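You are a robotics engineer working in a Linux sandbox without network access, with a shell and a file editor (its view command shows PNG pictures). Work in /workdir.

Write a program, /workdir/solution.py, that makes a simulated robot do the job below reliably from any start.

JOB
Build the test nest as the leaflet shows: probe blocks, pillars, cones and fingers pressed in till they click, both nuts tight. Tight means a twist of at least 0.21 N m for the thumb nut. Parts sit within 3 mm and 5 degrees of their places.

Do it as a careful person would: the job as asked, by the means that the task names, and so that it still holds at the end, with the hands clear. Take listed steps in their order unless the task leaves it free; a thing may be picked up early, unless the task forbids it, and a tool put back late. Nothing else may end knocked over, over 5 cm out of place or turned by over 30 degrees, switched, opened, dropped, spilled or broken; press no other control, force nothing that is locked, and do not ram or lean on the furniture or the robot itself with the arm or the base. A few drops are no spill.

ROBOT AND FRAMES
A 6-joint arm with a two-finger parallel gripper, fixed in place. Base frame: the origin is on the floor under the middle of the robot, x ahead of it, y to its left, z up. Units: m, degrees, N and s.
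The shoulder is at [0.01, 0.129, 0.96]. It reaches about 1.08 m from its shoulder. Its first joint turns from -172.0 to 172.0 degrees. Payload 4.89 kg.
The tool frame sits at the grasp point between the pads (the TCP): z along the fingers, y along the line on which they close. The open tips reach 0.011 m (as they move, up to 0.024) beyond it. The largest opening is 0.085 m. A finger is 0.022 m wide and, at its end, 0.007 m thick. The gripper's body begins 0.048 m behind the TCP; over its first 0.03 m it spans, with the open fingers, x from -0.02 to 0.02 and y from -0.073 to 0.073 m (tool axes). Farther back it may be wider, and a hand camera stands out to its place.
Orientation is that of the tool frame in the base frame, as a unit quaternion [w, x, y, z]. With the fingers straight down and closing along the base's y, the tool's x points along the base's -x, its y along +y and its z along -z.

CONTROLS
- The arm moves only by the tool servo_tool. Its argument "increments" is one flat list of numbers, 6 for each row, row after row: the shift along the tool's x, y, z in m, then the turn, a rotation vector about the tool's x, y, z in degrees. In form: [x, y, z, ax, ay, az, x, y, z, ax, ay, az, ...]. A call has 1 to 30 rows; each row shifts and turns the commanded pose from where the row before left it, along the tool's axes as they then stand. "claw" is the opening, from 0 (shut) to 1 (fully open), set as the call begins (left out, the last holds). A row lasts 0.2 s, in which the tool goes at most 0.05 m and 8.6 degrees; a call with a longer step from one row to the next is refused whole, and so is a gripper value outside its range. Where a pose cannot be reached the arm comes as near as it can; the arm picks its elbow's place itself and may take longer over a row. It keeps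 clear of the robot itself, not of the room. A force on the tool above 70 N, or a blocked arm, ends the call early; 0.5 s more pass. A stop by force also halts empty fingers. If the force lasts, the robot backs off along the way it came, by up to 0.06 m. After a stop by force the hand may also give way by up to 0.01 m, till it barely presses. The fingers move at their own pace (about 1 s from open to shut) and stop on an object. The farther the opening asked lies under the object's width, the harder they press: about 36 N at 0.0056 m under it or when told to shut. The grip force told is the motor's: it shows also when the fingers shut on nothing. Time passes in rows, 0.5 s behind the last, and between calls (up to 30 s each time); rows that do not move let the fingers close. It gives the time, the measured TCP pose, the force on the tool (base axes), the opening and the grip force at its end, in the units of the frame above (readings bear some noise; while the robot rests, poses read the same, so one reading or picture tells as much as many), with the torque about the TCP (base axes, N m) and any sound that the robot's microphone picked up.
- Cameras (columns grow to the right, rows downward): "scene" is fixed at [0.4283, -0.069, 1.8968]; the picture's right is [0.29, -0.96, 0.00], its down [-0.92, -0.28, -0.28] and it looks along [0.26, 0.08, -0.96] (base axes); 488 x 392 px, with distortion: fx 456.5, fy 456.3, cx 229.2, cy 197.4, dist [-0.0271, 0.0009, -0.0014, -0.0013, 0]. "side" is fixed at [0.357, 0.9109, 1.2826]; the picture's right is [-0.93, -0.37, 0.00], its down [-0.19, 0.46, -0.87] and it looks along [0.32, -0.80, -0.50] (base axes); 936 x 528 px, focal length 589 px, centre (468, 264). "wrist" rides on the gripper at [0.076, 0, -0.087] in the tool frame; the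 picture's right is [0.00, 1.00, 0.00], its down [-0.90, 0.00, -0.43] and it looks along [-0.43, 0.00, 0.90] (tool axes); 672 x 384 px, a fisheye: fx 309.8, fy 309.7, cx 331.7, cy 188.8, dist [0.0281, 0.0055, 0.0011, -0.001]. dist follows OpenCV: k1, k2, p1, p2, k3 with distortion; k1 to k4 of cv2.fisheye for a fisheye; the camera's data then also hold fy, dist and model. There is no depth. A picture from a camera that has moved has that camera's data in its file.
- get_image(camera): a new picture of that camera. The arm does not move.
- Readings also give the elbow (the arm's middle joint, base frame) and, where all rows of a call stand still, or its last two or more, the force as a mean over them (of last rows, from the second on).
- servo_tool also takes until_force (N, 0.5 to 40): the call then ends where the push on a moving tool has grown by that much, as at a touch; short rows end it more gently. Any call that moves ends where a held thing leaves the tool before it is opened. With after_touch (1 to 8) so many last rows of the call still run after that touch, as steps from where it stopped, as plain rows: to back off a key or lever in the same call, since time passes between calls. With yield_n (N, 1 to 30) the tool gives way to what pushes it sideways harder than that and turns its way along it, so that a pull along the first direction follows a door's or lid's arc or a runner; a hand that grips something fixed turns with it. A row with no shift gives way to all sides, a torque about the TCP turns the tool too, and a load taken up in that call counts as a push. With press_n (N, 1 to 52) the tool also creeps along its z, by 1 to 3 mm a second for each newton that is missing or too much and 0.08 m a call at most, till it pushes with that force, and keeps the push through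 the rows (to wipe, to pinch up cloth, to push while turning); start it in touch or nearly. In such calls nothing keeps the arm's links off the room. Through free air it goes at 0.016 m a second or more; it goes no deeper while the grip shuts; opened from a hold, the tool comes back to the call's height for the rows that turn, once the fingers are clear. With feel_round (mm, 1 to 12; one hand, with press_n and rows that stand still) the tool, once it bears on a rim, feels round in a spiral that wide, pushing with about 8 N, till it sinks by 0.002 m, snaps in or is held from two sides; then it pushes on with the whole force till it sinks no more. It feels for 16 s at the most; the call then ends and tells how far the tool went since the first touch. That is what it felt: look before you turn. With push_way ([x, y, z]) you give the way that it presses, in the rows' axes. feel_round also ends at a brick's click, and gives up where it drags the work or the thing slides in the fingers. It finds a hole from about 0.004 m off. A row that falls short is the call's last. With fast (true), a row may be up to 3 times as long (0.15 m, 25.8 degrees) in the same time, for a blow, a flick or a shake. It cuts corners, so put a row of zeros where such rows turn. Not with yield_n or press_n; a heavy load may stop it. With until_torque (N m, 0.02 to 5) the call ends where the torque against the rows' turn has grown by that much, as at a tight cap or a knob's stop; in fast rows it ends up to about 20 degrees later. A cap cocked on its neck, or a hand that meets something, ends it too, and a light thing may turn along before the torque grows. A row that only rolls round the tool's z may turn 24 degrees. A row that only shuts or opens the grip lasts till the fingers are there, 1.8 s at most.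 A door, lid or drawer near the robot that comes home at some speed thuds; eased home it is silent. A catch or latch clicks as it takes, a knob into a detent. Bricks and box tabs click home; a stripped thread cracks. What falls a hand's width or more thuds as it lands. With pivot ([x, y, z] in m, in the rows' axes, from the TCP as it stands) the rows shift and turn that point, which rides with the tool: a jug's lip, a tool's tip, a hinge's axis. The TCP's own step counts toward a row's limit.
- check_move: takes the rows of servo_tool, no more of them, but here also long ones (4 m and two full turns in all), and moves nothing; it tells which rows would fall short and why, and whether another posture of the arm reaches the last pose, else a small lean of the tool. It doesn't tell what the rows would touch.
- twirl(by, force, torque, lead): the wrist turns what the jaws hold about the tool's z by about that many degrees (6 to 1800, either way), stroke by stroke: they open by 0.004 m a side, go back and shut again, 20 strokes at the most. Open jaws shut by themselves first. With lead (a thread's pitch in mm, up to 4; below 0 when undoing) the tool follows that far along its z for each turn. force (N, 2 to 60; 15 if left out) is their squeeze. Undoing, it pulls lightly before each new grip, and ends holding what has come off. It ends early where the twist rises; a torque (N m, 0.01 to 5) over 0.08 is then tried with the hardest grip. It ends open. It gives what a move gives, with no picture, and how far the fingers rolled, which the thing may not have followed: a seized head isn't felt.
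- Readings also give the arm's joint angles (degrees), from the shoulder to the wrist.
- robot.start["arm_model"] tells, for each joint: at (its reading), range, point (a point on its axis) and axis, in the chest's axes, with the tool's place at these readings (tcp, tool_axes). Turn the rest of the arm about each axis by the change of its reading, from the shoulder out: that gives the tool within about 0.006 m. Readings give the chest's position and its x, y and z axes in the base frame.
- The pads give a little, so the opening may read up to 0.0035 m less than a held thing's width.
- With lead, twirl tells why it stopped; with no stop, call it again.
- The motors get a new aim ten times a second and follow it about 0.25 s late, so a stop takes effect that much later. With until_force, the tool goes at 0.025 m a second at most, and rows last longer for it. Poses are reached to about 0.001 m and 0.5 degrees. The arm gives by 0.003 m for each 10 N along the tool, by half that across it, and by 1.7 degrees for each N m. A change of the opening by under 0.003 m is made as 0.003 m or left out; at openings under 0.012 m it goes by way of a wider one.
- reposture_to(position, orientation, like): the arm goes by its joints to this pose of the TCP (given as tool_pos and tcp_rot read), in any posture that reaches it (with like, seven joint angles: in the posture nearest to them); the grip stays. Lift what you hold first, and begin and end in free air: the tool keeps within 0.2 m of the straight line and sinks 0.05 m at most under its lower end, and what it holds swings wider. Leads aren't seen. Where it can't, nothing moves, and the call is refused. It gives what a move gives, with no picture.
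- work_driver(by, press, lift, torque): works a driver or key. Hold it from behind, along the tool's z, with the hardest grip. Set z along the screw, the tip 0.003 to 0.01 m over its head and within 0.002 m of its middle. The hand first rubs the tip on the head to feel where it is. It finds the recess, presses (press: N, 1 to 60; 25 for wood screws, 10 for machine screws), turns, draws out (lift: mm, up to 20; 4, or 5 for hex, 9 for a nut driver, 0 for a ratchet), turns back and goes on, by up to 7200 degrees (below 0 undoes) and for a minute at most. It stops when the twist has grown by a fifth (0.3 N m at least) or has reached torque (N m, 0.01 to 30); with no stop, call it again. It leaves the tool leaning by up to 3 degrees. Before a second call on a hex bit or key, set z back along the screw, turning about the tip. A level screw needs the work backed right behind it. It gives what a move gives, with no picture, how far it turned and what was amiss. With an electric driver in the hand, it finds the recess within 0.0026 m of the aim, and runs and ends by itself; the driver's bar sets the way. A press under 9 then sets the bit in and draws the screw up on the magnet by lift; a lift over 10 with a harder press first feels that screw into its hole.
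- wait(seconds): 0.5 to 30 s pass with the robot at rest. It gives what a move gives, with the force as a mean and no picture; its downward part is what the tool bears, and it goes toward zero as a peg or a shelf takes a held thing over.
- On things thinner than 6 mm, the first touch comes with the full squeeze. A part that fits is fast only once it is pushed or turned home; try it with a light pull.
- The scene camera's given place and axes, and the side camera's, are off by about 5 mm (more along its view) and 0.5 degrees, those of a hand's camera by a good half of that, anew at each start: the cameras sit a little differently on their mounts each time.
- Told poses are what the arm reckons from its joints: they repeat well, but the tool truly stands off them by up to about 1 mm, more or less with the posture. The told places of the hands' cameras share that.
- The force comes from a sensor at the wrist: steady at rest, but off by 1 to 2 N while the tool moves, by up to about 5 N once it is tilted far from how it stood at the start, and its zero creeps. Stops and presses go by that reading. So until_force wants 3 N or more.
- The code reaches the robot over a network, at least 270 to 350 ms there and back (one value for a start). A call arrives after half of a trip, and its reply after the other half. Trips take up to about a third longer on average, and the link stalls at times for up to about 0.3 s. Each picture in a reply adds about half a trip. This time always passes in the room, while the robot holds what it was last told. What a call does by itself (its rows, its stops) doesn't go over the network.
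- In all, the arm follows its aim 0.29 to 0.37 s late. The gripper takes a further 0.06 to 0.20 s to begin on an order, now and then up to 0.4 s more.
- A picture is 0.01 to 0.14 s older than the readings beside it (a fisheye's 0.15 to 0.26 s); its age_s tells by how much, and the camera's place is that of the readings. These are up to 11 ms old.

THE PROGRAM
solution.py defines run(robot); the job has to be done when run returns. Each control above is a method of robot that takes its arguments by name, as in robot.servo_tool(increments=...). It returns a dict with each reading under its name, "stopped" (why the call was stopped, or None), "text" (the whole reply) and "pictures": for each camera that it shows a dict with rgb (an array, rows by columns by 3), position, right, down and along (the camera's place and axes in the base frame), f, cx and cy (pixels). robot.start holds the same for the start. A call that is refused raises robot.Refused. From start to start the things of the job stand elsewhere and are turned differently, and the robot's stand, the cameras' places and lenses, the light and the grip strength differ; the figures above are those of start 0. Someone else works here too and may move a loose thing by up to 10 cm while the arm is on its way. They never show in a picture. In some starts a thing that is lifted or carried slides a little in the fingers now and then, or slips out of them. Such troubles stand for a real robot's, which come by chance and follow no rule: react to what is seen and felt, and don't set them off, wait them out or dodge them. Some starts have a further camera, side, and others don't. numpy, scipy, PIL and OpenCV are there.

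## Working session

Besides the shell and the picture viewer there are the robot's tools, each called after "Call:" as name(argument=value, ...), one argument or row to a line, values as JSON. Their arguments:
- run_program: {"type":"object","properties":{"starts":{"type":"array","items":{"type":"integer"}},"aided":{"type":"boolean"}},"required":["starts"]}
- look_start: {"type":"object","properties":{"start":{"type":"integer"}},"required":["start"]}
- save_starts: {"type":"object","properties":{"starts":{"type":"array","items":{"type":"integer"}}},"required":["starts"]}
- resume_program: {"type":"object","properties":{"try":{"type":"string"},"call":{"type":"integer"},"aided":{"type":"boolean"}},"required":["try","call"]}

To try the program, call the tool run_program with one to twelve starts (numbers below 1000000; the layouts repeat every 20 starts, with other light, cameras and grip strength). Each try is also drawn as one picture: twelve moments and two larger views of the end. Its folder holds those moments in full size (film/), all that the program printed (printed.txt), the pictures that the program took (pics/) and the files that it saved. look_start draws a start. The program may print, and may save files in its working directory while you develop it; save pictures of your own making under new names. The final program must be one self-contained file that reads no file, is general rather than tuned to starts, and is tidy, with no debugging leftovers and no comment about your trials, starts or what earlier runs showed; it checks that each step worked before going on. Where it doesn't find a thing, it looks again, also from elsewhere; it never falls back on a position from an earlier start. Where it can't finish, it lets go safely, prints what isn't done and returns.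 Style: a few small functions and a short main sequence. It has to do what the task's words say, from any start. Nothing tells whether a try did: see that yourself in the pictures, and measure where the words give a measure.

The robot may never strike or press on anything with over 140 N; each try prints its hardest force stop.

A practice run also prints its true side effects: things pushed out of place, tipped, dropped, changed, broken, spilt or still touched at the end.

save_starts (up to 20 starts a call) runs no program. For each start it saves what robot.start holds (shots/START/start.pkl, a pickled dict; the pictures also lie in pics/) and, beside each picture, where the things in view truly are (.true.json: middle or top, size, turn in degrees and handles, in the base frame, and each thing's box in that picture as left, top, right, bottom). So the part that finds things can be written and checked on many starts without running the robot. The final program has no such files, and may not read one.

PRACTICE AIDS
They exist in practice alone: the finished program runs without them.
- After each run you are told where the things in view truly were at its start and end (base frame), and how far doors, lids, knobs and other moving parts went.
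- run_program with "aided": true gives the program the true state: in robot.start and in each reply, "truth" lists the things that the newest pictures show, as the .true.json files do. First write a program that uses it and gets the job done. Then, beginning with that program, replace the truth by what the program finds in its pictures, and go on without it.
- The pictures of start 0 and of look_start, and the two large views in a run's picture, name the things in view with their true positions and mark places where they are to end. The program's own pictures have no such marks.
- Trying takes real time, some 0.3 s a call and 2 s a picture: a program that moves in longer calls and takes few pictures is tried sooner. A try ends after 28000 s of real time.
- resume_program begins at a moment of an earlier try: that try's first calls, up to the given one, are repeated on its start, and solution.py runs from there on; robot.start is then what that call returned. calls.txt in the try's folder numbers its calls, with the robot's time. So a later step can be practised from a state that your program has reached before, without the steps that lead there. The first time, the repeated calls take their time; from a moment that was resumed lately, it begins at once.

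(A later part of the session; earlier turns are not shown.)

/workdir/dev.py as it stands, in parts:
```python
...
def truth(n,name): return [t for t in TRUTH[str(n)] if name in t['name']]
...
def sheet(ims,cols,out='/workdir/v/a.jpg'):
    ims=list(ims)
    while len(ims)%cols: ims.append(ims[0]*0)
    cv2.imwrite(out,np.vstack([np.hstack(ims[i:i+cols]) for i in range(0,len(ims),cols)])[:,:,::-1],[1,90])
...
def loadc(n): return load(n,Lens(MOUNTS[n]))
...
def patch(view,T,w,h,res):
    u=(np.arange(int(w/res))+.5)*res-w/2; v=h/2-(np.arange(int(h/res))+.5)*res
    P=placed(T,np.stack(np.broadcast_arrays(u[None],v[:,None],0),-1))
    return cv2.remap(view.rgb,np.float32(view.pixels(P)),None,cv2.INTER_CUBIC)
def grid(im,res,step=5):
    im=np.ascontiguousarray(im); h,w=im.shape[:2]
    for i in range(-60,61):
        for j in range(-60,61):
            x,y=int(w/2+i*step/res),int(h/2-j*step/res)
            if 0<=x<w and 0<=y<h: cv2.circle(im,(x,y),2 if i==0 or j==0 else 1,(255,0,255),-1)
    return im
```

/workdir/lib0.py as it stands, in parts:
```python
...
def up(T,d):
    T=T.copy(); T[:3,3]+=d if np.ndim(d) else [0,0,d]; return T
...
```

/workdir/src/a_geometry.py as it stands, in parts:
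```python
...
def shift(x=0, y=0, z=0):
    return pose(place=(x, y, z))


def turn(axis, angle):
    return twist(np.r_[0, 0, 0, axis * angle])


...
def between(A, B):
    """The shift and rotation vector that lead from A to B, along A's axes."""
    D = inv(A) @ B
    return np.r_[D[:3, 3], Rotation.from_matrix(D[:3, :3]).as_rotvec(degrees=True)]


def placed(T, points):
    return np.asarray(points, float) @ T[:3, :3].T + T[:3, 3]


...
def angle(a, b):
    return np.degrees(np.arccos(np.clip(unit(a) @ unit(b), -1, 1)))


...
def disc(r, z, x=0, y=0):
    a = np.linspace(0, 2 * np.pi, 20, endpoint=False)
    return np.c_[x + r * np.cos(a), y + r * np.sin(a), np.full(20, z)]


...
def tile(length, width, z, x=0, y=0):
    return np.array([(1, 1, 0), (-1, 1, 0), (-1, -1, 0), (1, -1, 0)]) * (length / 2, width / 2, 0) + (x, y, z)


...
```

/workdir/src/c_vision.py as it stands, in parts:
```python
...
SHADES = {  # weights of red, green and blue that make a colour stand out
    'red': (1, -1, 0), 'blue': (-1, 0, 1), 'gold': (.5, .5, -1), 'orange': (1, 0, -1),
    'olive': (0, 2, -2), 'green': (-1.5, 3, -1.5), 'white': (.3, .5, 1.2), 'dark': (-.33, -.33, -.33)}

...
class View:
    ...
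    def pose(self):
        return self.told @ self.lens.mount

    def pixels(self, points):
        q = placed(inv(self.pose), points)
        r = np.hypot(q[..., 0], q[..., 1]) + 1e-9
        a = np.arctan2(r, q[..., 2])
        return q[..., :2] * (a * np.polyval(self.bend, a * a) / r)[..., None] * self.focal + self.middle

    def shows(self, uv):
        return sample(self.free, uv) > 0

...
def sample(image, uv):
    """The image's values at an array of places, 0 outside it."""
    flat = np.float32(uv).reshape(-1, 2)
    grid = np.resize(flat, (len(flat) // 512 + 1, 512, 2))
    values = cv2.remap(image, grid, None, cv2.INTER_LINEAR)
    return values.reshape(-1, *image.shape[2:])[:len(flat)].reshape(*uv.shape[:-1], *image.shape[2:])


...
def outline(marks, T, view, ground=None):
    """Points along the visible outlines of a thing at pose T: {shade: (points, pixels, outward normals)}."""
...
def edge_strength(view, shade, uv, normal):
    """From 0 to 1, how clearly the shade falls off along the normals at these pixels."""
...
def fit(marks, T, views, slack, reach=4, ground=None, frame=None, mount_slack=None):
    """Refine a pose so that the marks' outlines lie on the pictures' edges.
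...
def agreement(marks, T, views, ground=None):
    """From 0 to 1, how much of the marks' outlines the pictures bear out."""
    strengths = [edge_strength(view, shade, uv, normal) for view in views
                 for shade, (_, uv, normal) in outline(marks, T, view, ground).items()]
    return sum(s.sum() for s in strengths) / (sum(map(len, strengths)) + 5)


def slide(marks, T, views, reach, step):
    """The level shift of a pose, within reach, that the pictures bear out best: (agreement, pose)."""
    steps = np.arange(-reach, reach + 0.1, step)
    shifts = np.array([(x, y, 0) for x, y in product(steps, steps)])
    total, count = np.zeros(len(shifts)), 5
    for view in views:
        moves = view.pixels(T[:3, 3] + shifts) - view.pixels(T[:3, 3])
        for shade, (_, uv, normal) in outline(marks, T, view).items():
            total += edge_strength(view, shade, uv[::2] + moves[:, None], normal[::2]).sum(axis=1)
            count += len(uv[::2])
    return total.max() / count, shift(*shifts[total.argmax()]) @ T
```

View /workdir/v/a.jpg

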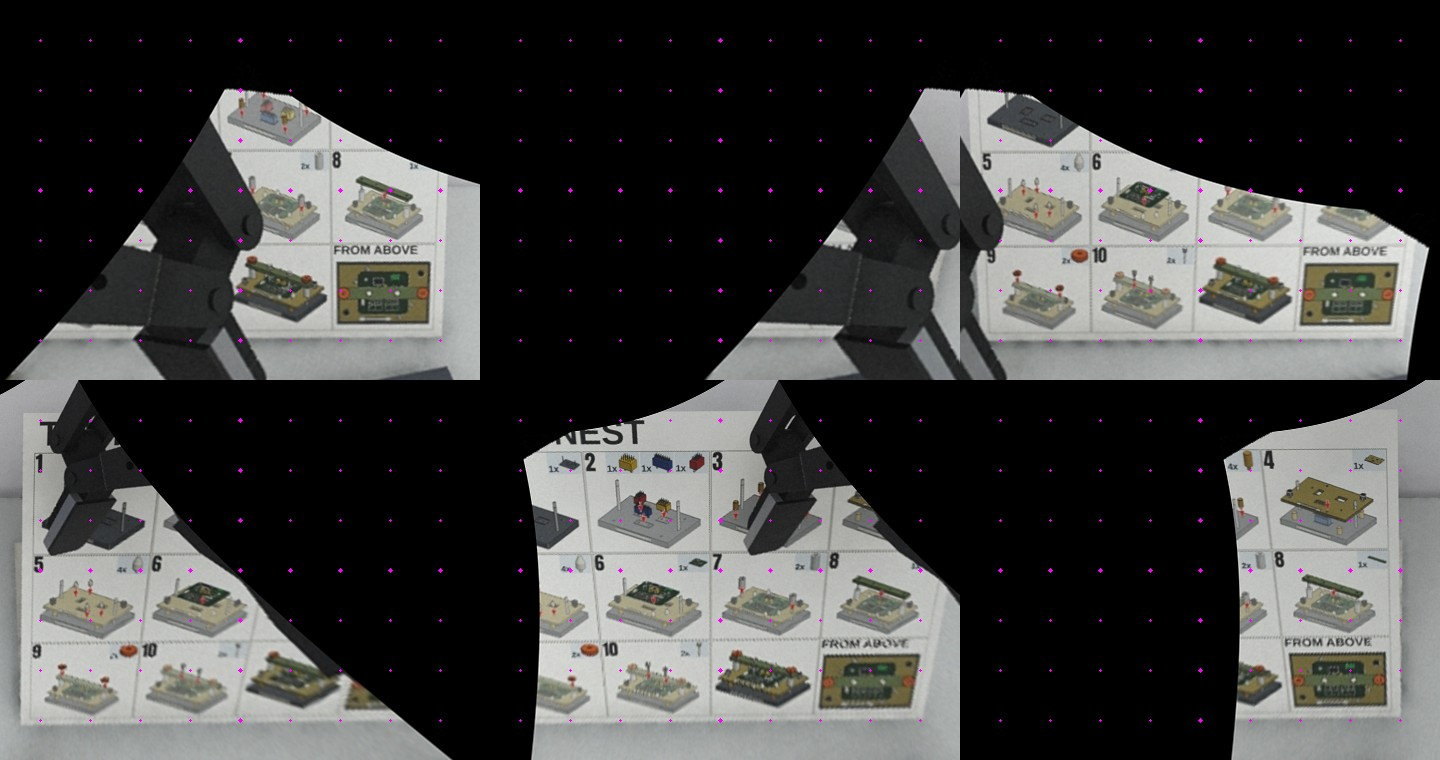

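```bash
cd /workdir && cat > t4.py <<'E'
exec(open('dev.py').read())
V=loadc(10); S=[v for v in V if v.tag=='survey']+V[12:16]
T=shift(787,217,741)@turn(Z,-90)@turn(X,60)
marks=[('white',tile(420,297,0,0,148.5)),('dark',tile(96,64,0,152,42))]
for i in range(2): T=fit(marks,T,S,(10,10,10,5,5,5),5)
print(between(shift(787,217,741)@turn(Z,-90),T),agreement(marks[:1],T,S),agreement(marks[1:],T,S))
ims=[]
for v in (S[3],S[7],S[9]):
    ims.append(grid(patch(v,T@shift(0,150,0),480,380,1),1,10))
for v in (S[3],S[13],S[9]):
    ims.append(grid(patch(v,T@shift(160,40,0),120,95,.25),.25,10))
sheet(ims,3)
E
python t4.py
```

```text
[ 3.53 -2.19  5.33 59.73  0.13  1.07] 0.5430253 0.75950634
```

View /workdir/v/a.jpg

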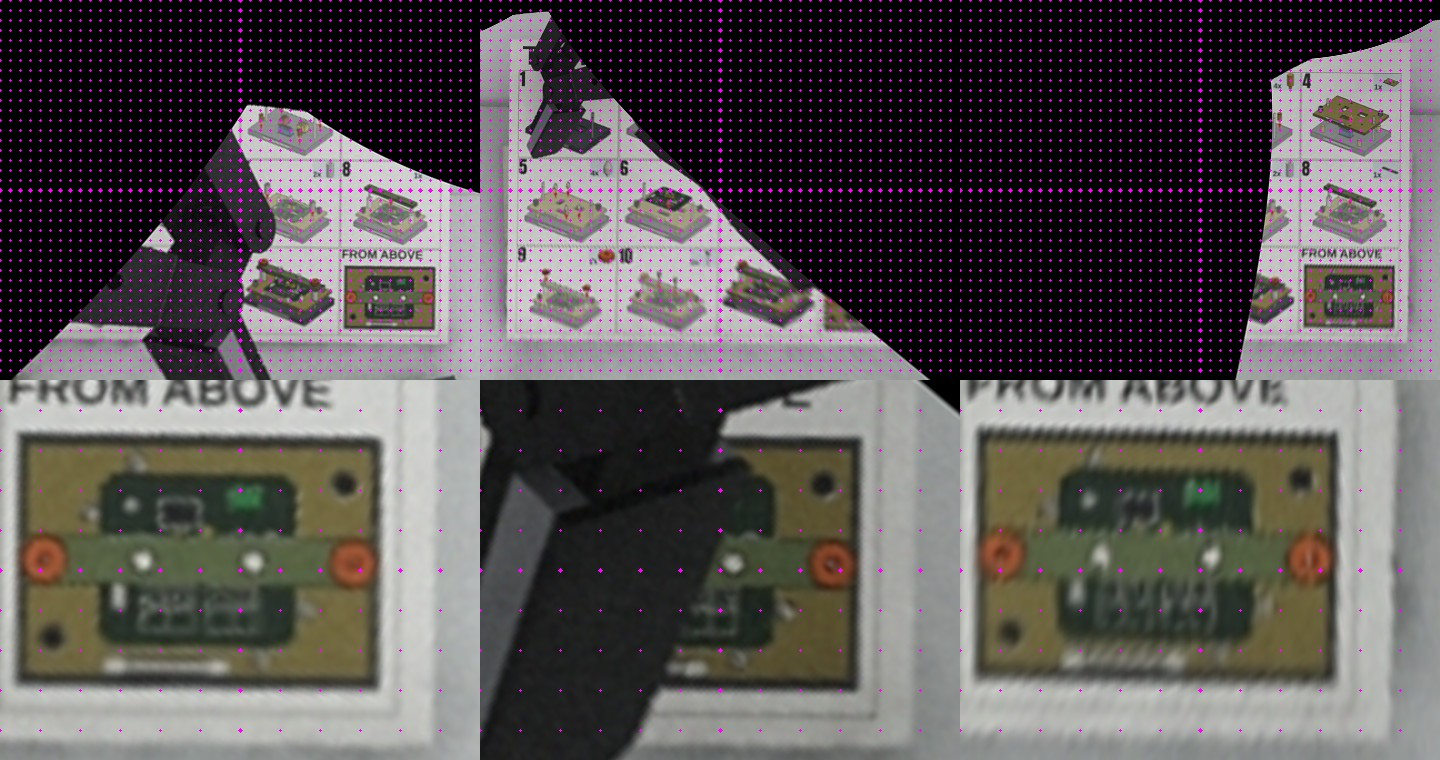

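```bash
cd /workdir && cat > src/b_parts.py <<'E'


# ------------------------------------------------------------------ the parts

@dataclass(eq=False)
class Kind:
    """A kind of thing. Its origin lies on the face that it sits on in the nest, z points up."""
    name: str
    solids: list                               # convex pieces to keep clear of
    marks: list                                # (shade, convex shape) seen in pictures, the plainest first
    rests: list                                # poses in which it can rest on a top at z = 0
    count: int = 1
    large: bool = False
    spots: list = field(default_factory=list)  # (shade, points) that tell which way round it lies

    @property
    def middle(self):
        corners = self.solids[0]
        return (corners.min(axis=0) + corners.max(axis=0)) / 2


@dataclass(eq=False)
class Thing:
    kind: Kind
    pose: np.ndarray
    score: float = 1
    seated: bool = False

    @property
    def middle(self):
        return placed(self.pose, self.kind.middle)


def holes(radius, z, places):
    return [('hole', disc(radius, z, x, y)) for x, y in places]


def on_side(radius):
    return shift(z=radius) @ turn(X, 90)


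def block_kind(name, shade, length, width, pitch):
    body, probes = box(length, width, 0, 21), box(length - 6, width - 6, 21, 31)
    row = np.linspace(5 - length / 2, length / 2 - 5, 12)
    return Kind(name + ' block', [body, probes] + [rod(2.3, -10, 0, x) for x in (-pitch / 2, pitch / 2)],
                [(shade, body)], [on_side(width / 2), shift()],
                spots=[('olive', [(x, y, 26.5) for x in row]) for y in (4.5 - width / 2, width / 2 - 4.5)])


RODS = [(-97.6, 0), (97.6, 0)]
PILLAR_HOLES = [(-78, 58), (78, 58), (-78, -58), (78, -58)]
BLOCK_HOLES = [(-40, 28), (-40, 8), (26, 22), (42, 22), (-16, -28), (16, -28)]
CONE_HOLES = [(-40, 61.5), (-69, 30), (40, -61.5), (69, -30)]
FINGER_HOLES = [(-35, 0), (35, 0)]
KNOBS = [(92, 50), (-92, -50)]
WINDOWS = [(43.5, 15, 0, -28), (17.5, 29.5, -40, 18), (29, 21, 34, 22)]
HOLDER_HOLES = list(product((-75, -25, 25, 75), (-100, -40)))

BASE = Kind('base', [box(230, 160, -21, 0)] + [rod(4, 0, 98, *p) for p in RODS],
            [('dark', box(230, 160, -21, 0))] + holes(2.85, 0, PILLAR_HOLES) + holes(2.35, 0, BLOCK_HOLES),
            [shift(z=21)], large=True)
HOLDER = Kind('holder', [box(220, 260, -15, 0), box(100, 30, 0, 42, 0, 107)],
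              [('dark', box(220, 260, -15, 0)), ('dark', box(100, 30, 0, 42, 0, 107))] + holes(3.3, 0, HOLDER_HOLES),
              [shift(z=15)], large=True)
LEAFLET = Kind('leaflet', [placed(turn(X, 60), box(424, 300, -4, 2, 0, 150)), box(424, 190, 0, 6, 0, 95)],
               [('dark', placed(turn(X, 60), tile(91, 63, 0, 151.5, 46))),
                ('white', placed(turn(X, 60), tile(420, 297, 0, 0, 148.5)))], [shift(z=2)], large=True)
CARRIER = Kind('carrier plate', [box(220, 146, 0, 8)] + [rod(9, 8, 30, *p) for p in KNOBS],
               [('gold', box(220, 146, 0, 8))] + holes(4.2, 8, RODS) + holes(2.35, 8, CONE_HOLES)
               + [('hole', rod(9, 8, 30, *p)) for p in KNOBS] + [('pale', tile(l, w, 8, x, y)) for l, w, x, y in WINDOWS],
               [shift(z=16)], large=True)
BOARD_SHAPE = np.r_[tile(125, 90, 1.6), tile(105, 110, 1.6)]
BOARD = Kind('board', [box(125, 110, 0, 1.6), box(26, 18, 0, 17, -11.3, 30), box(27, 20, 0, 15, -2.4, 11),
                       box(22, 15, 0, 13, 31, 41), box(112, 98, 0, 9)],
             [('green', BOARD_SHAPE), ('gold', box(9, 18, 2, 13, -11.3, 10.5)), ('gold', box(9, 18, 2, 13, 6.5, 12)),
              ('lime', box(22, 15, 2, 11, 31, 41)), ('white', box(10, 25, 2, 8, -50.5, -19))], [shift(z=16)], large=True)
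BAR = Kind('press bar', [box(226, 30, 0, 12)],
           [('olive', box(226, 30, 0, 12))] + holes(4.2, 12, RODS) + holes(2.9, 12, FINGER_HOLES),
           [shift(z=16), shift(), on_side(15)], large=True)
RED = block_kind('red', 'red', 32, 20, 20)
BLUE = block_kind('blue', 'blue', 46, 18, 32)
YELLOW = block_kind('yellow', 'gold', 32, 24, 16)
PILLAR_SHAPE = [rod(7, 0, 25), np.r_[rod(2.75, -7, 0), disc(1.2, -9.4)]]
PILLAR = Kind('pillar', PILLAR_SHAPE, [('gold', s) for s in PILLAR_SHAPE], [on_side(7), shift()], 4)
CONE_SHAPE = [np.r_[rod(6, 0, 10), disc(2, 20)], np.r_[rod(2.4, -4.5, 0), disc(1, -6.6)]]
CONE = Kind('cone', CONE_SHAPE, [('white', s) for s in CONE_SHAPE], [on_side(6), shift()], 4)
SLEEVE = Kind('sleeve', [rod(10, 0, 40)], holes(4.3, 40, [(0, 0)]) + [('white', disc(10, 40))], [shift()], 2)
LYING_SLEEVE = Kind('sleeve', [rod(10, 0, 40)], [('white', rod(10, 0, 40))], [on_side(10)], 2)
NUT = Kind('thumb nut', [rod(15, 0, 12)], [('orange', rod(15, 0, 12))] + holes(4.2, 12, [(0, 0)]), [shift()], 2)
FINGER = Kind('finger', [rod(8, 0, 12), rod(3, -50, 0)], [('white', rod(8, 0, 12))], [on_side(6)], 2)
E
python - <<'E'
import re
s=open('/workdir/src/c_vision.py').read()
s=s.replace("""    'olive': (0, 2, -2), 'green': (-1.5, 3, -1.5), 'white': (.3, .5, 1.2), 'dark': (-.33, -.33, -.33)}""",
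"""    'olive': (0, 2, -2), 'green': (-1.5, 3, -1.5), 'lime': (-1, 1, 0), 'pale': (-.5, -.5, 1),
    'white': (.3, .5, 1.2), 'dark': (-.33, -.33, -.33), 'hole': (-.33, -.33, -.33)}""")
s=s[:s.index('def slide')]+'''def slide(marks, T, views, shifts):
    """The shift of a pose that the pictures bear out best: (agreement, pose)."""
    total, count = np.zeros(len(shifts)), 5
    middle = placed(T, marks[0][1].mean(axis=0))
    for view in views:
        moves = view.pixels(middle + shifts) - view.pixels(middle)
        for shade, (_, uv, normal) in outline(marks, T, view).items():
            total += edge_strength(view, shade, uv[::2] + moves[:, None], normal[::2]).sum(axis=1)
            count += len(uv[::2])
    return total.max() / count, shift(*shifts[total.argmax()]) @ T


def tinge(kind, T, views):
    """From 0 to 1, how well the kind's telling spots have their shade in all views."""
    def share(view, shade, points):
        uv = view.pixels(placed(T, points))
        return np.clip(sample(view.shade(shade), uv) / (sample(view.shade('light'), uv) + 1), 0, 0.5).mean() * 2
    return min(max((share(view, *spot) for spot in kind.spots), default=0) for view in views)


# ------------------------------------------------------------------ finding things

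def mosaic(views, z, step):
    """The table seen from straight above, its own colour as 1, and each cell's place."""
    xs, ys = np.arange(300, 1120, step), np.arange(-720, 760, step)
    places = np.stack(np.broadcast_arrays(xs[:, None], ys, z), axis=-1).astype(np.float32)
    image, slant = np.ones(places.shape, np.float32), np.full(places.shape[:2], 1.0)
    for view in views:
        x, y, height = view.pose[:3, 3] - (0, 0, z)
        here = np.hypot(xs[:, None] - x, ys - y) / height
        cells = here < slant
        uv = view.pixels(places[cells])
        cells[cells] = shown = view.shows(uv)
        white = np.percentile(view.rgb[40:230, 100:570].mean(axis=2), 70) * view.lens.tint
        image[cells], slant[cells] = sample(view.rgb, uv[shown]) / white, here[cells]
    return image, places


def stand_out(image, shade):
    """From 0 to 1, how much the cells of a mosaic have a shade."""
    if shade in ('dark', 'hole'):
        return np.clip((0.8 - image.mean(axis=2)) / 0.3, 0, 1)
    if shade == 'white':
        return np.log(image.min(axis=2) + 0.3)
    share = np.maximum(image @ np.float32(SHADES[shade]), 0) / (image.max(axis=2) + 0.1)
    return share / (share + 0.25)


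def patches(values, size, step, number):
    """Where a rectangle of that size stands out most from what is around it: [(cell, yaw)]."""
    band = np.clip(min(size) / 2, 4, 14)
    reach = int((norm(size) / 2 + band) / step)
    x, y = np.mgrid[-reach:reach + 1, -reach:reach + 1] * step
    best, best_yaw = np.full(values.shape, -9.0), np.zeros(values.shape)
    for yaw in np.arange(0, 180, np.clip(600 / max(size), 3, 30)):
        c, s = np.cos(np.radians(yaw)), np.sin(np.radians(yaw))
        depth = np.maximum(abs(x * c + y * s) - size[0] / 2, abs(y * c - x * s) - size[1] / 2)
        inner, outer = (depth <= 0) & (depth > -band), (depth > 0) & (depth < band)
        response = cv2.filter2D(values, -1, np.float32(inner / inner.sum() - outer / outer.sum()))
        best_yaw[response > best] = yaw
        best = np.maximum(best, response)
    peaks = np.argwhere((best == ndimage.maximum_filter(best, int(min(max(size), 30) / step))) & (best > 0.04))
    return [(tuple(cell), best_yaw[tuple(cell)]) for cell in sorted(peaks, key=lambda c: -best[tuple(c)])[:number]]


def nearest_views(views, point, number):
    seeing = [view for view in views if view.shows(view.pixels(point[None] + [(0, 0, 0), (15, 0, 0), (-15, 0, 0),
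                                                                              (0, 15, 0), (0, -15, 0)])).all()]
    return sorted(seeing, key=lambda view: norm(view.pose[:3, 3] - point))[:number]


def match(kind, guesses, views, reach, ground=None):
    """The thing that fits the pictures best, starting from rough guesses of its pose."""
    if kind.large:
        steps, lifts, slack = np.arange(-reach, reach + 1, 2.0), (0,), (10, 10, 10, 8, 8, 5)
    else:
        steps, lifts, slack = np.arange(-reach, reach + 1, 1.5), (0, 7, 14), (4, 4, 4, 10, 10, 15)
    if kind in (BASE, HOLDER, LEAFLET):
        slack = (10, 10, 0, 0, 0, 5)
    shifts = np.array(list(product(steps, steps, lifts)))
    rough = [slide(kind.marks[:1] if kind.large else kind.marks, T, views, shifts) for T in guesses]
    rough.sort(key=lambda entry: -entry[0] - 0.3 * tinge(kind, entry[1], views))
    things = []
    for _, T in rough[:6 if kind.large else 3]:
        if kind.large:
            T = fit(kind.marks[:1], T, views, slack, 10, ground)
        T = fit(kind.marks, T, views, slack, 4, ground, pose(place=placed(T, kind.middle)))
        things.append(Thing(kind, T, agreement(kind.marks, T, views, ground)))
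    return max(things, key=lambda thing: thing.score + 0.3 * tinge(kind, thing.pose, views))


def resting(kind, rest, place, yaw):
    """The pose of a kind at rest with its plainest mark over a place on a top."""
    x, y, _ = placed(rest, kind.marks[0][1]).mean(axis=0)
    return shift(*place) @ turn(Z, yaw) @ shift(-x, -y) @ rest


def yaws_of(kind, rest):
    is_round = rest[2, 2] > 0.9 and len(kind.solids[0]) > 8
    return [0] if is_round else range(0, 360, 15)
E
'''.replace('\nE\n','\n')
open('/workdir/src/c_vision.py','w').write(s)
E
cat > t5.py <<'E'
exec(open('dev.py').read())
def find(kind,S,mos,number):
    out=[]
    for rest in kind.rests:
        c=placed(rest,kind.marks[0][1]); size=np.ptp(c,axis=0)[:2]
        step=3 if kind.large else 1.5; z=762 if kind.large else 748
        if kind in(SLEEVE,LEAFLET): z=780
        if kind in(RED,BLUE,YELLOW): z=755
        if (z,step) not in mos: mos[z,step]=mosaic(S,z,step)
        im,P=mos[z,step]
        for cell,yaw in patches(stand_out(im,kind.marks[0][0]),size,step,number):
            vs=nearest_views(S,P[cell],5 if kind.large else 3)
            if len(vs)<2: continue
            yaws=(yaw,yaw+180) if kind.large else yaws_of(kind,rest)
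            if kind is LEAFLET: yaws=range(-120,-59,6)
            out.append(match(kind,[resting(kind,rest,(*P[cell][:2],740),y) for y in yaws],vs,12 if kind is LEAFLET else 6))
    return sorted(out,key=lambda t:-t.score)
R={}
for n in map(int,sys.argv[1:]):
    V=loadc(n); S=[v for v in V if v.tag=='survey']
    t=np.median([np.percentile(v.rgb[40:230,100:570],70,axis=(0,1)) for v in S],0); V[0].lens.tint=t/t.mean()
    mos={}; print(n,end=': ')
    for k,nm in ((BASE,'base'),(HOLDER,''),(LEAFLET,''),(CARRIER,'carrier'),(BOARD,'board'),(BAR,'bar')):
        t0=time.time(); f=find(k,S,mos,8 if k is LEAFLET else 3); b=f[0]; R[n,k.name]=b.pose
        other=max([x.score for x in f if norm(x.middle-b.middle)>15],default=0)
        e=''
        if nm:
            t=truth(n,nm)[0]; yaw=np.degrees(np.arctan2(b.pose[1,0],b.pose[0,0]))
            e='d%.0f y%.0f t%.0f'%(norm(b.middle[:2]-1000*np.array(t['centre'][:2])),(yaw-t['yaw']+180)%360-180,angle(b.pose[:3,2],Z)-t['tilt'])
        else: e='%.0f,%.0f,%.0f'%(*b.pose[:2,3],np.degrees(np.arctan2(b.pose[1,0],b.pose[0,0])))
        print(k.name[:4],'%.2f/%.2f'%(b.score,other),e,'%.0fs'%(time.time()-t0),end=' | ')
    print()
pickle.dump(R,open('data/big%s.pkl'%sys.argv[1],'wb'))
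E
export OMP_NUM_THREADS=1 OPENBLAS_NUM_THREADS=1; python t5.py 0 1 2 3 4 5 6 7 8 9 > o1.txt & python t5.py 10 11 12 13 14 15 16 17 18 19 > o2.txt; wait; cat o1.txt o2.txt
```

```text
  File "<stdin>", line 6
    s=s[:s.index('def slide')]+'''def slide(marks, T, views, shifts):
                               ^
SyntaxError: unterminated triple-quoted string literal (detected at line 105)
bash: unexpected EOF while looking for matching `''
```

```bash
cd /workdir && python - <<'EOF'
s=open('/workdir/src/c_vision.py').read()
s=s.replace("""    'olive': (0, 2, -2), 'green': (-1.5, 3, -1.5), 'white': (.3, .5, 1.2), 'dark': (-.33, -.33, -.33)}""",
"""    'olive': (0, 2, -2), 'green': (-1.5, 3, -1.5), 'lime': (-1, 1, 0), 'pale': (-.5, -.5, 1),
    'white': (.3, .5, 1.2), 'dark': (-.33, -.33, -.33), 'hole': (-.33, -.33, -.33)}""")
s=s[:s.index('def slide')]
open('/workdir/src/c_vision.py','w').write(s)
EOF
cat >> src/c_vision.py <<'EOF'
def slide(marks, T, views, shifts):
    """The shift of a pose that the pictures bear out best: (agreement, pose)."""
    total, count = np.zeros(len(shifts)), 5
    middle = placed(T, marks[0][1].mean(axis=0))
    for view in views:
        moves = view.pixels(middle + shifts) - view.pixels(middle)
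        for shade, (_, uv, normal) in outline(marks, T, view).items():
            total += edge_strength(view, shade, uv[::2] + moves[:, None], normal[::2]).sum(axis=1)
            count += len(uv[::2])
    return total.max() / count, shift(*shifts[total.argmax()]) @ T


def tinge(kind, T, views):
    """From 0 to 1, how well the kind's telling spots have their shade in all views."""
    def share(view, shade, points):
        uv = view.pixels(placed(T, points))
        return np.clip(sample(view.shade(shade), uv) / (sample(view.shade('light'), uv) + 1), 0, 0.5).mean() * 2
    return min(max((share(view, *spot) for spot in kind.spots), default=0) for view in views)


# ------------------------------------------------------------------ finding things

def mosaic(views, z, step):
    """The table seen from straight above, its own colour as 1, and each cell's place."""
    xs, ys = np.arange(300, 1120, step), np.arange(-720, 760, step)
    places = np.stack(np.broadcast_arrays(xs[:, None], ys, z), axis=-1).astype(np.float32)
    image, slant = np.ones(places.shape, np.float32), np.full(places.shape[:2], 1.0)
    for view in views:
        x, y, height = view.pose[:3, 3] - (0, 0, z)
        here = np.hypot(xs[:, None] - x, ys - y) / height
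        cells = here < slant
        uv = view.pixels(places[cells])
        cells[cells.copy()] = shown = view.shows(uv)
        white = np.percentile(view.rgb[40:230, 100:570].mean(axis=2), 70) * view.lens.tint
        image[cells], slant[cells] = sample(view.rgb, uv[shown]) / white, here[cells]
    return image, places


def stand_out(image, shade):
    """From 0 to 1, how much the cells of a mosaic have a shade."""
    if shade in ('dark', 'hole'):
        return np.clip((0.8 - image.mean(axis=2)) / 0.3, 0, 1)
    if shade == 'white':
        return np.log(image.min(axis=2) + 0.3)
    share = np.maximum(image @ np.float32(SHADES[shade]), 0) / (image.max(axis=2) + 0.1)
    return share / (share + 0.25)


def patches(values, size, step, number):
    """Where a rectangle of that size stands out most from what is around it: [(cell, yaw)]."""
    band = np.clip(min(size) / 2, 4, 14)
    reach = int((norm(size) / 2 + band) / step)
    x, y = np.mgrid[-reach:reach + 1, -reach:reach + 1] * step
    best, best_yaw = np.full(values.shape, -9.0), np.zeros(values.shape)
    for yaw in np.arange(0, 180, np.clip(600 / max(size), 3, 30)):
        c, s = np.cos(np.radians(yaw)), np.sin(np.radians(yaw))
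        depth = np.maximum(abs(x * c + y * s) - size[0] / 2, abs(y * c - x * s) - size[1] / 2)
        inner, outer = (depth <= 0) & (depth > -band), (depth > 0) & (depth < band)
        response = cv2.filter2D(values, -1, np.float32(inner / inner.sum() - outer / outer.sum()))
        best_yaw[response > best] = yaw
        best = np.maximum(best, response)
    peaks = np.argwhere((best == ndimage.maximum_filter(best, int(min(max(size), 30) / step))) & (best > 0.04))
    return [(tuple(cell), best_yaw[tuple(cell)]) for cell in sorted(peaks, key=lambda c: -best[tuple(c)])[:number]]


def nearest_views(views, point, number):
    seeing = [view for view in views if view.shows(view.pixels(point + tile(20, 20, 0))).all()]
    return sorted(seeing, key=lambda view: norm(view.pose[:3, 3] - point))[:number]


def match(kind, guesses, views, reach, ground=None):
    """The thing that fits the pictures best, starting from rough guesses of its pose."""
    if kind.large:
        steps, lifts, slack = np.arange(-reach, reach + 1, 2.0), (0,), (10, 10, 10, 8, 8, 5)
    else:
        steps, lifts, slack = np.arange(-reach, reach + 1, 1.5), (0, 7, 14), (4, 4, 4, 10, 10, 15)
    if kind in (BASE, HOLDER, LEAFLET):
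        slack = (10, 10, 0, 0, 0, 5)
    shifts = np.array(list(product(steps, steps, lifts)))
    rough = [slide(kind.marks[:1] if kind.large else kind.marks, T, views, shifts) for T in guesses]
    rough.sort(key=lambda entry: -entry[0] - 0.3 * tinge(kind, entry[1], views))
    things = []
    for _, T in rough[:6 if kind.large else 3]:
        if kind.large:
            T = fit(kind.marks[:1], T, views, slack, 10, ground)
        T = fit(kind.marks, T, views, slack, 4, ground, pose(place=placed(T, kind.middle)))
        things.append(Thing(kind, T, agreement(kind.marks, T, views, ground)))
    return max(things, key=lambda thing: thing.score + 0.3 * tinge(kind, thing.pose, views))


def resting(kind, rest, place, yaw):
    """The pose of a kind at rest with its plainest mark over a place on a top."""
    x, y, _ = placed(rest, kind.marks[0][1]).mean(axis=0)
    return shift(*place) @ turn(Z, yaw) @ shift(-x, -y) @ rest


def yaws_of(kind, rest):
    is_round = rest[2, 2] > 0.9 and len(kind.solids[0]) > 8
    return [0] if is_round else range(0, 360, 15)
EOF
cat > t5.py <<'EOF'
exec(open('dev.py').read())
def find(kind,S,mos,number):
    out=[]
    for rest in kind.rests:
        c=placed(rest,kind.marks[0][1]); size=np.ptp(c,axis=0)[:2]
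        step=3 if kind.large else 1.5; z=762 if kind.large else 748
        if kind in(SLEEVE,LEAFLET): z=780
        if kind in(RED,BLUE,YELLOW): z=755
        if (z,step) not in mos: mos[z,step]=mosaic(S,z,step)
        im,P=mos[z,step]
        for cell,yaw in patches(stand_out(im,kind.marks[0][0]),size,step,number):
            vs=nearest_views(S,P[cell],5 if kind.large else 3)
            if len(vs)<2: continue
            yaws=(yaw,yaw+180) if kind.large else yaws_of(kind,rest)
            if kind is LEAFLET: yaws=range(-120,-59,6)
            out.append(match(kind,[resting(kind,rest,(*P[cell][:2],740),y) for y in yaws],vs,12 if kind is LEAFLET else 6))
    return sorted(out,key=lambda t:-t.score)
R={}
for n in map(int,sys.argv[1:]):
    V=loadc(n); S=[v for v in V if v.tag=='survey']
    t=np.median([np.percentile(v.rgb[40:230,100:570],70,axis=(0,1)) for v in S],0); V[0].lens.tint=t/t.mean()
    mos={}; print(n,end=': ')
    for k,nm in ((BASE,'base'),(HOLDER,''),(LEAFLET,''),(CARRIER,'carrier'),(BOARD,'board'),(BAR,'bar')):
        t0=time.time(); f=find(k,S,mos,8 if k is LEAFLET else 3); b=f[0]; R[n,k.name]=b.pose
        other=max([x.score for x in f if norm(x.middle-b.middle)>15],default=0)
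        e=''
        if nm:
            t=truth(n,nm)[0]; yaw=np.degrees(np.arctan2(b.pose[1,0],b.pose[0,0]))
            e='d%.0f y%.0f t%.0f'%(norm(b.middle[:2]-1000*np.array(t['centre'][:2])),(yaw-t['yaw']+180)%360-180,angle(b.pose[:3,2],Z)-t['tilt'])
        else: e='%.0f,%.0f,%.0f'%(*b.pose[:2,3],np.degrees(np.arctan2(b.pose[1,0],b.pose[0,0])))
        print(k.name[:4],'%.2f/%.2f'%(b.score,other),e,'%.0fs'%(time.time()-t0),end=' | ')
    print()
pickle.dump(R,open('data/big%s.pkl'%sys.argv[1],'wb'))
EOF
export OMP_NUM_THREADS=1 OPENBLAS_NUM_THREADS=1; python t5.py 0 1 2 3 4 5 6 7 8 9 > o1.txt & python t5.py 10 11 12 13 14 15 16 17 18 19 > o2.txt; wait; cat o1.txt o2.txt
```

```text
0: base 0.84/0.16 d2 y0 t0 1s | hold 0.84/0.04 704,358,-90 1s | leaf 0.93/0.26 914,71,-89 2s | carr 0.70/0.09 d1 y0 t-0 1s | boar 0.81/0.15 d1 y1 t1 1s | pres 0.83/0.41 d2 y180 t1 2s | 
1: base 0.81/0.13 d1 y-0 t0 1s | hold 0.88/0.15 604,409,-90 1s | leaf 0.89/0.24 849,171,-99 2s | carr 0.75/0.09 d1 y-0 t0 1s | boar 0.78/0.18 d1 y0 t0 1s | pres 0.90/0.42 d0 y180 t1 2s | 
2: base 0.77/0.15 d1 y0 t0 1s | hold 0.88/0.19 707,260,-90 1s | leaf 0.30/0.20 758,-246,-90 3s | carr 0.65/0.05 d1 y0 t0 1s | boar 0.79/0.15 d1 y0 t0 1s | pres 0.80/0.60 d1 y180 t4 2s | 
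3: base 0.16/0.15 d311 y-87 t0 1s | hold 0.86/0.04 705,359,-90 1s | leaf 0.91/0.27 954,66,-94 3s | carr 0.68/0.06 d1 y-0 t0 1s | boar 0.83/0.16 d0 y1 t1 1s | pres 0.81/0.36 d1 y180 t9 2s | 
4: base 0.14/0.13 d304 y175 t0 1s | hold 0.85/0.19 606,210,-90 1s | leaf 0.88/0.22 834,-48,-89 2s | carr 0.70/0.16 d2 y-0 t0 1s | boar 0.79/0.20 d1 y1 t1 1s | pres 0.88/0.86 d1 y-180 t1 2s | 
5: base 0.85/0.13 d1 y-0 t0 1s | hold 0.86/0.05 656,309,-90 1s | leaf 0.24/0.24 709,-197,-90 2s | carr 0.77/0.16 d1 y0 t0 1s | boar 0.83/0.15 d0 y0 t0 1s | pres 0.59/0.42 d2 y-0 t22 2s | 
6: base 0.16/0.15 d290 y-4 t0 1s | hold 0.90/0.05 604,360,-90 1s | leaf 0.94/0.23 836,17,-84 2s | carr 0.74/0.08 d1 y0 t0 1s | boar 0.80/0.10 d2 y1 t0 1s | pres 0.87/0.43 d1 y180 t0 2s | 
7: base 0.81/0.12 d1 y0 t0 1s | hold 0.86/0.14 606,259,-90 1s | leaf 0.88/0.25 856,9,-104 2s | carr 0.75/0.09 d2 y1 t0 1s | boar 0.82/0.13 d1 y-0 t1 1s | pres 0.89/0.30 d2 y0 t1 2s | 
8: base 0.09/0.06 d318 y-177 t0 1s | hold 0.86/0.15 556,409,-90 1s | leaf 0.88/0.27 811,103,-88 2s | carr 0.65/0.08 d1 y-0 t0 1s | boar 0.73/0.15 d1 y0 t2 1s | pres 0.46/0.43 d1 y-1 t24 2s | 
9: base 0.87/0.17 d2 y-0 t0 1s | hold 0.90/0.16 706,261,-90 1s | leaf 0.87/0.23 952,45,-107 2s | carr 0.69/0.10 d2 y-0 t0 1s | boar 0.83/0.15 d2 y0 t0 1s | pres 0.89/0.71 d1 y0 t0 2s | 
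10: base 0.12/0.08 d300 y168 t0 1s | hold 0.86/0.15 556,411,-90 1s | leaf 0.89/0.20 785,215,-90 2s | carr 0.74/0.08 d2 y-1 t0 1s | boar 0.74/0.16 d2 y0 t1 1s | pres 0.83/0.45 d2 y-0 t0 2s | 
11: base 0.75/0.17 d1 y0 t0 1s | hold 0.86/0.20 754,210,-90 1s | leaf 0.91/0.27 984,-86,-95 2s | carr 0.59/0.17 d1 y-1 t0 1s | boar 0.79/0.16 d1 y0 t1 1s | pres 0.69/0.68 d784 y88 t65 2s | 
12: base 0.74/0.14 d1 y0 t0 1s | hold 0.81/0.04 655,360,-90 1s | leaf 0.90/0.25 894,172,-94 3s | carr 0.66/0.08 d1 y1 t1 1s | boar 0.79/0.16 d1 y1 t2 1s | pres 0.84/0.30 d1 y-180 t3 2s | 
13: base 0.16/0.15 d783 y-87 t0 1s | hold 0.82/0.18 654,207,-90 1s | leaf 0.77/0.22 901,-139,-84 2s | carr 0.68/0.15 d3 y-1 t0 1s | boar 0.78/0.24 d4 y0 t1 1s | pres 0.81/0.41 d3 y0 t0 2s | 
14: base 0.91/0.16 d2 y-0 t0 1s | hold 0.87/0.15 705,362,-90 1s | leaf 0.23/0.22 411,387,-102 1s | carr 0.73/0.09 d2 y-0 t0 1s | boar 0.81/0.16 d3 y1 t-1 1s | pres 0.85/0.45 d2 y0 t3 2s | 
15: base 0.15/0.15 d261 y-90 t0 1s | hold 0.87/0.12 606,361,-90 1s | leaf 0.90/0.20 835,117,-91 2s | carr 0.76/0.09 d3 y0 t-0 1s | boar 0.75/0.17 d2 y0 t0 1s | pres 0.45/0.39 d2 y0 t25 2s | 
16: base 0.14/0.11 d319 y-174 t0 1s | hold 0.90/0.14 605,411,-90 1s | leaf 0.90/0.26 815,204,-88 2s | carr 0.75/0.08 d2 y0 t0 1s | boar 0.81/0.16 d2 y-0 t1 1s | pres 0.91/0.43 d2 y180 t1 2s | 
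17: base 0.83/0.16 d1 y-0 t0 1s | hold 0.85/0.18 756,310,-90 1s | leaf 0.89/0.29 1003,35,-100 2s | carr 0.69/0.13 d1 y0 t0 1s | boar 0.82/0.17 d1 y1 t1 1s | pres 0.42/0.38 d741 y-7 t108 2s | 
18: base 0.16/0.07 d307 y-5 t0 1s | hold 0.90/0.13 555,359,-90 1s | leaf 0.90/0.34 795,74,-96 2s | carr 0.74/0.09 d2 y-0 t0 1s | boar 0.77/0.14 d1 y1 t1 1s | pres 0.67/0.45 d2 y179 t-2 3s | 
19: base 0.08/0.06 d363 y176 t0 1s | hold 0.89/0.22 555,210,-90 1s | leaf 0.86/0.28 783,-81,-100 1s | carr 0.65/0.12 d2 y-0 t1 1s | boar 0.77/0.16 d0 y0 t1 1s | pres 0.42/0.35 d827 y-0 t89 2s | 
```

```bash
cd /workdir && cat > t4.py <<'EOF'
exec(open('dev.py').read())
ims=[]
for n in (2,5,14,11):
    V=loadc(n); S=[v for v in V if v.tag=='survey']
    im,P=mosaic(S,775,2); ims.append(np.clip(im[::-1,::-1]*190,0,255).astype(np.uint8))
sheet(ims,2)
EOF
python t4.py
```

```text
(no output)
```

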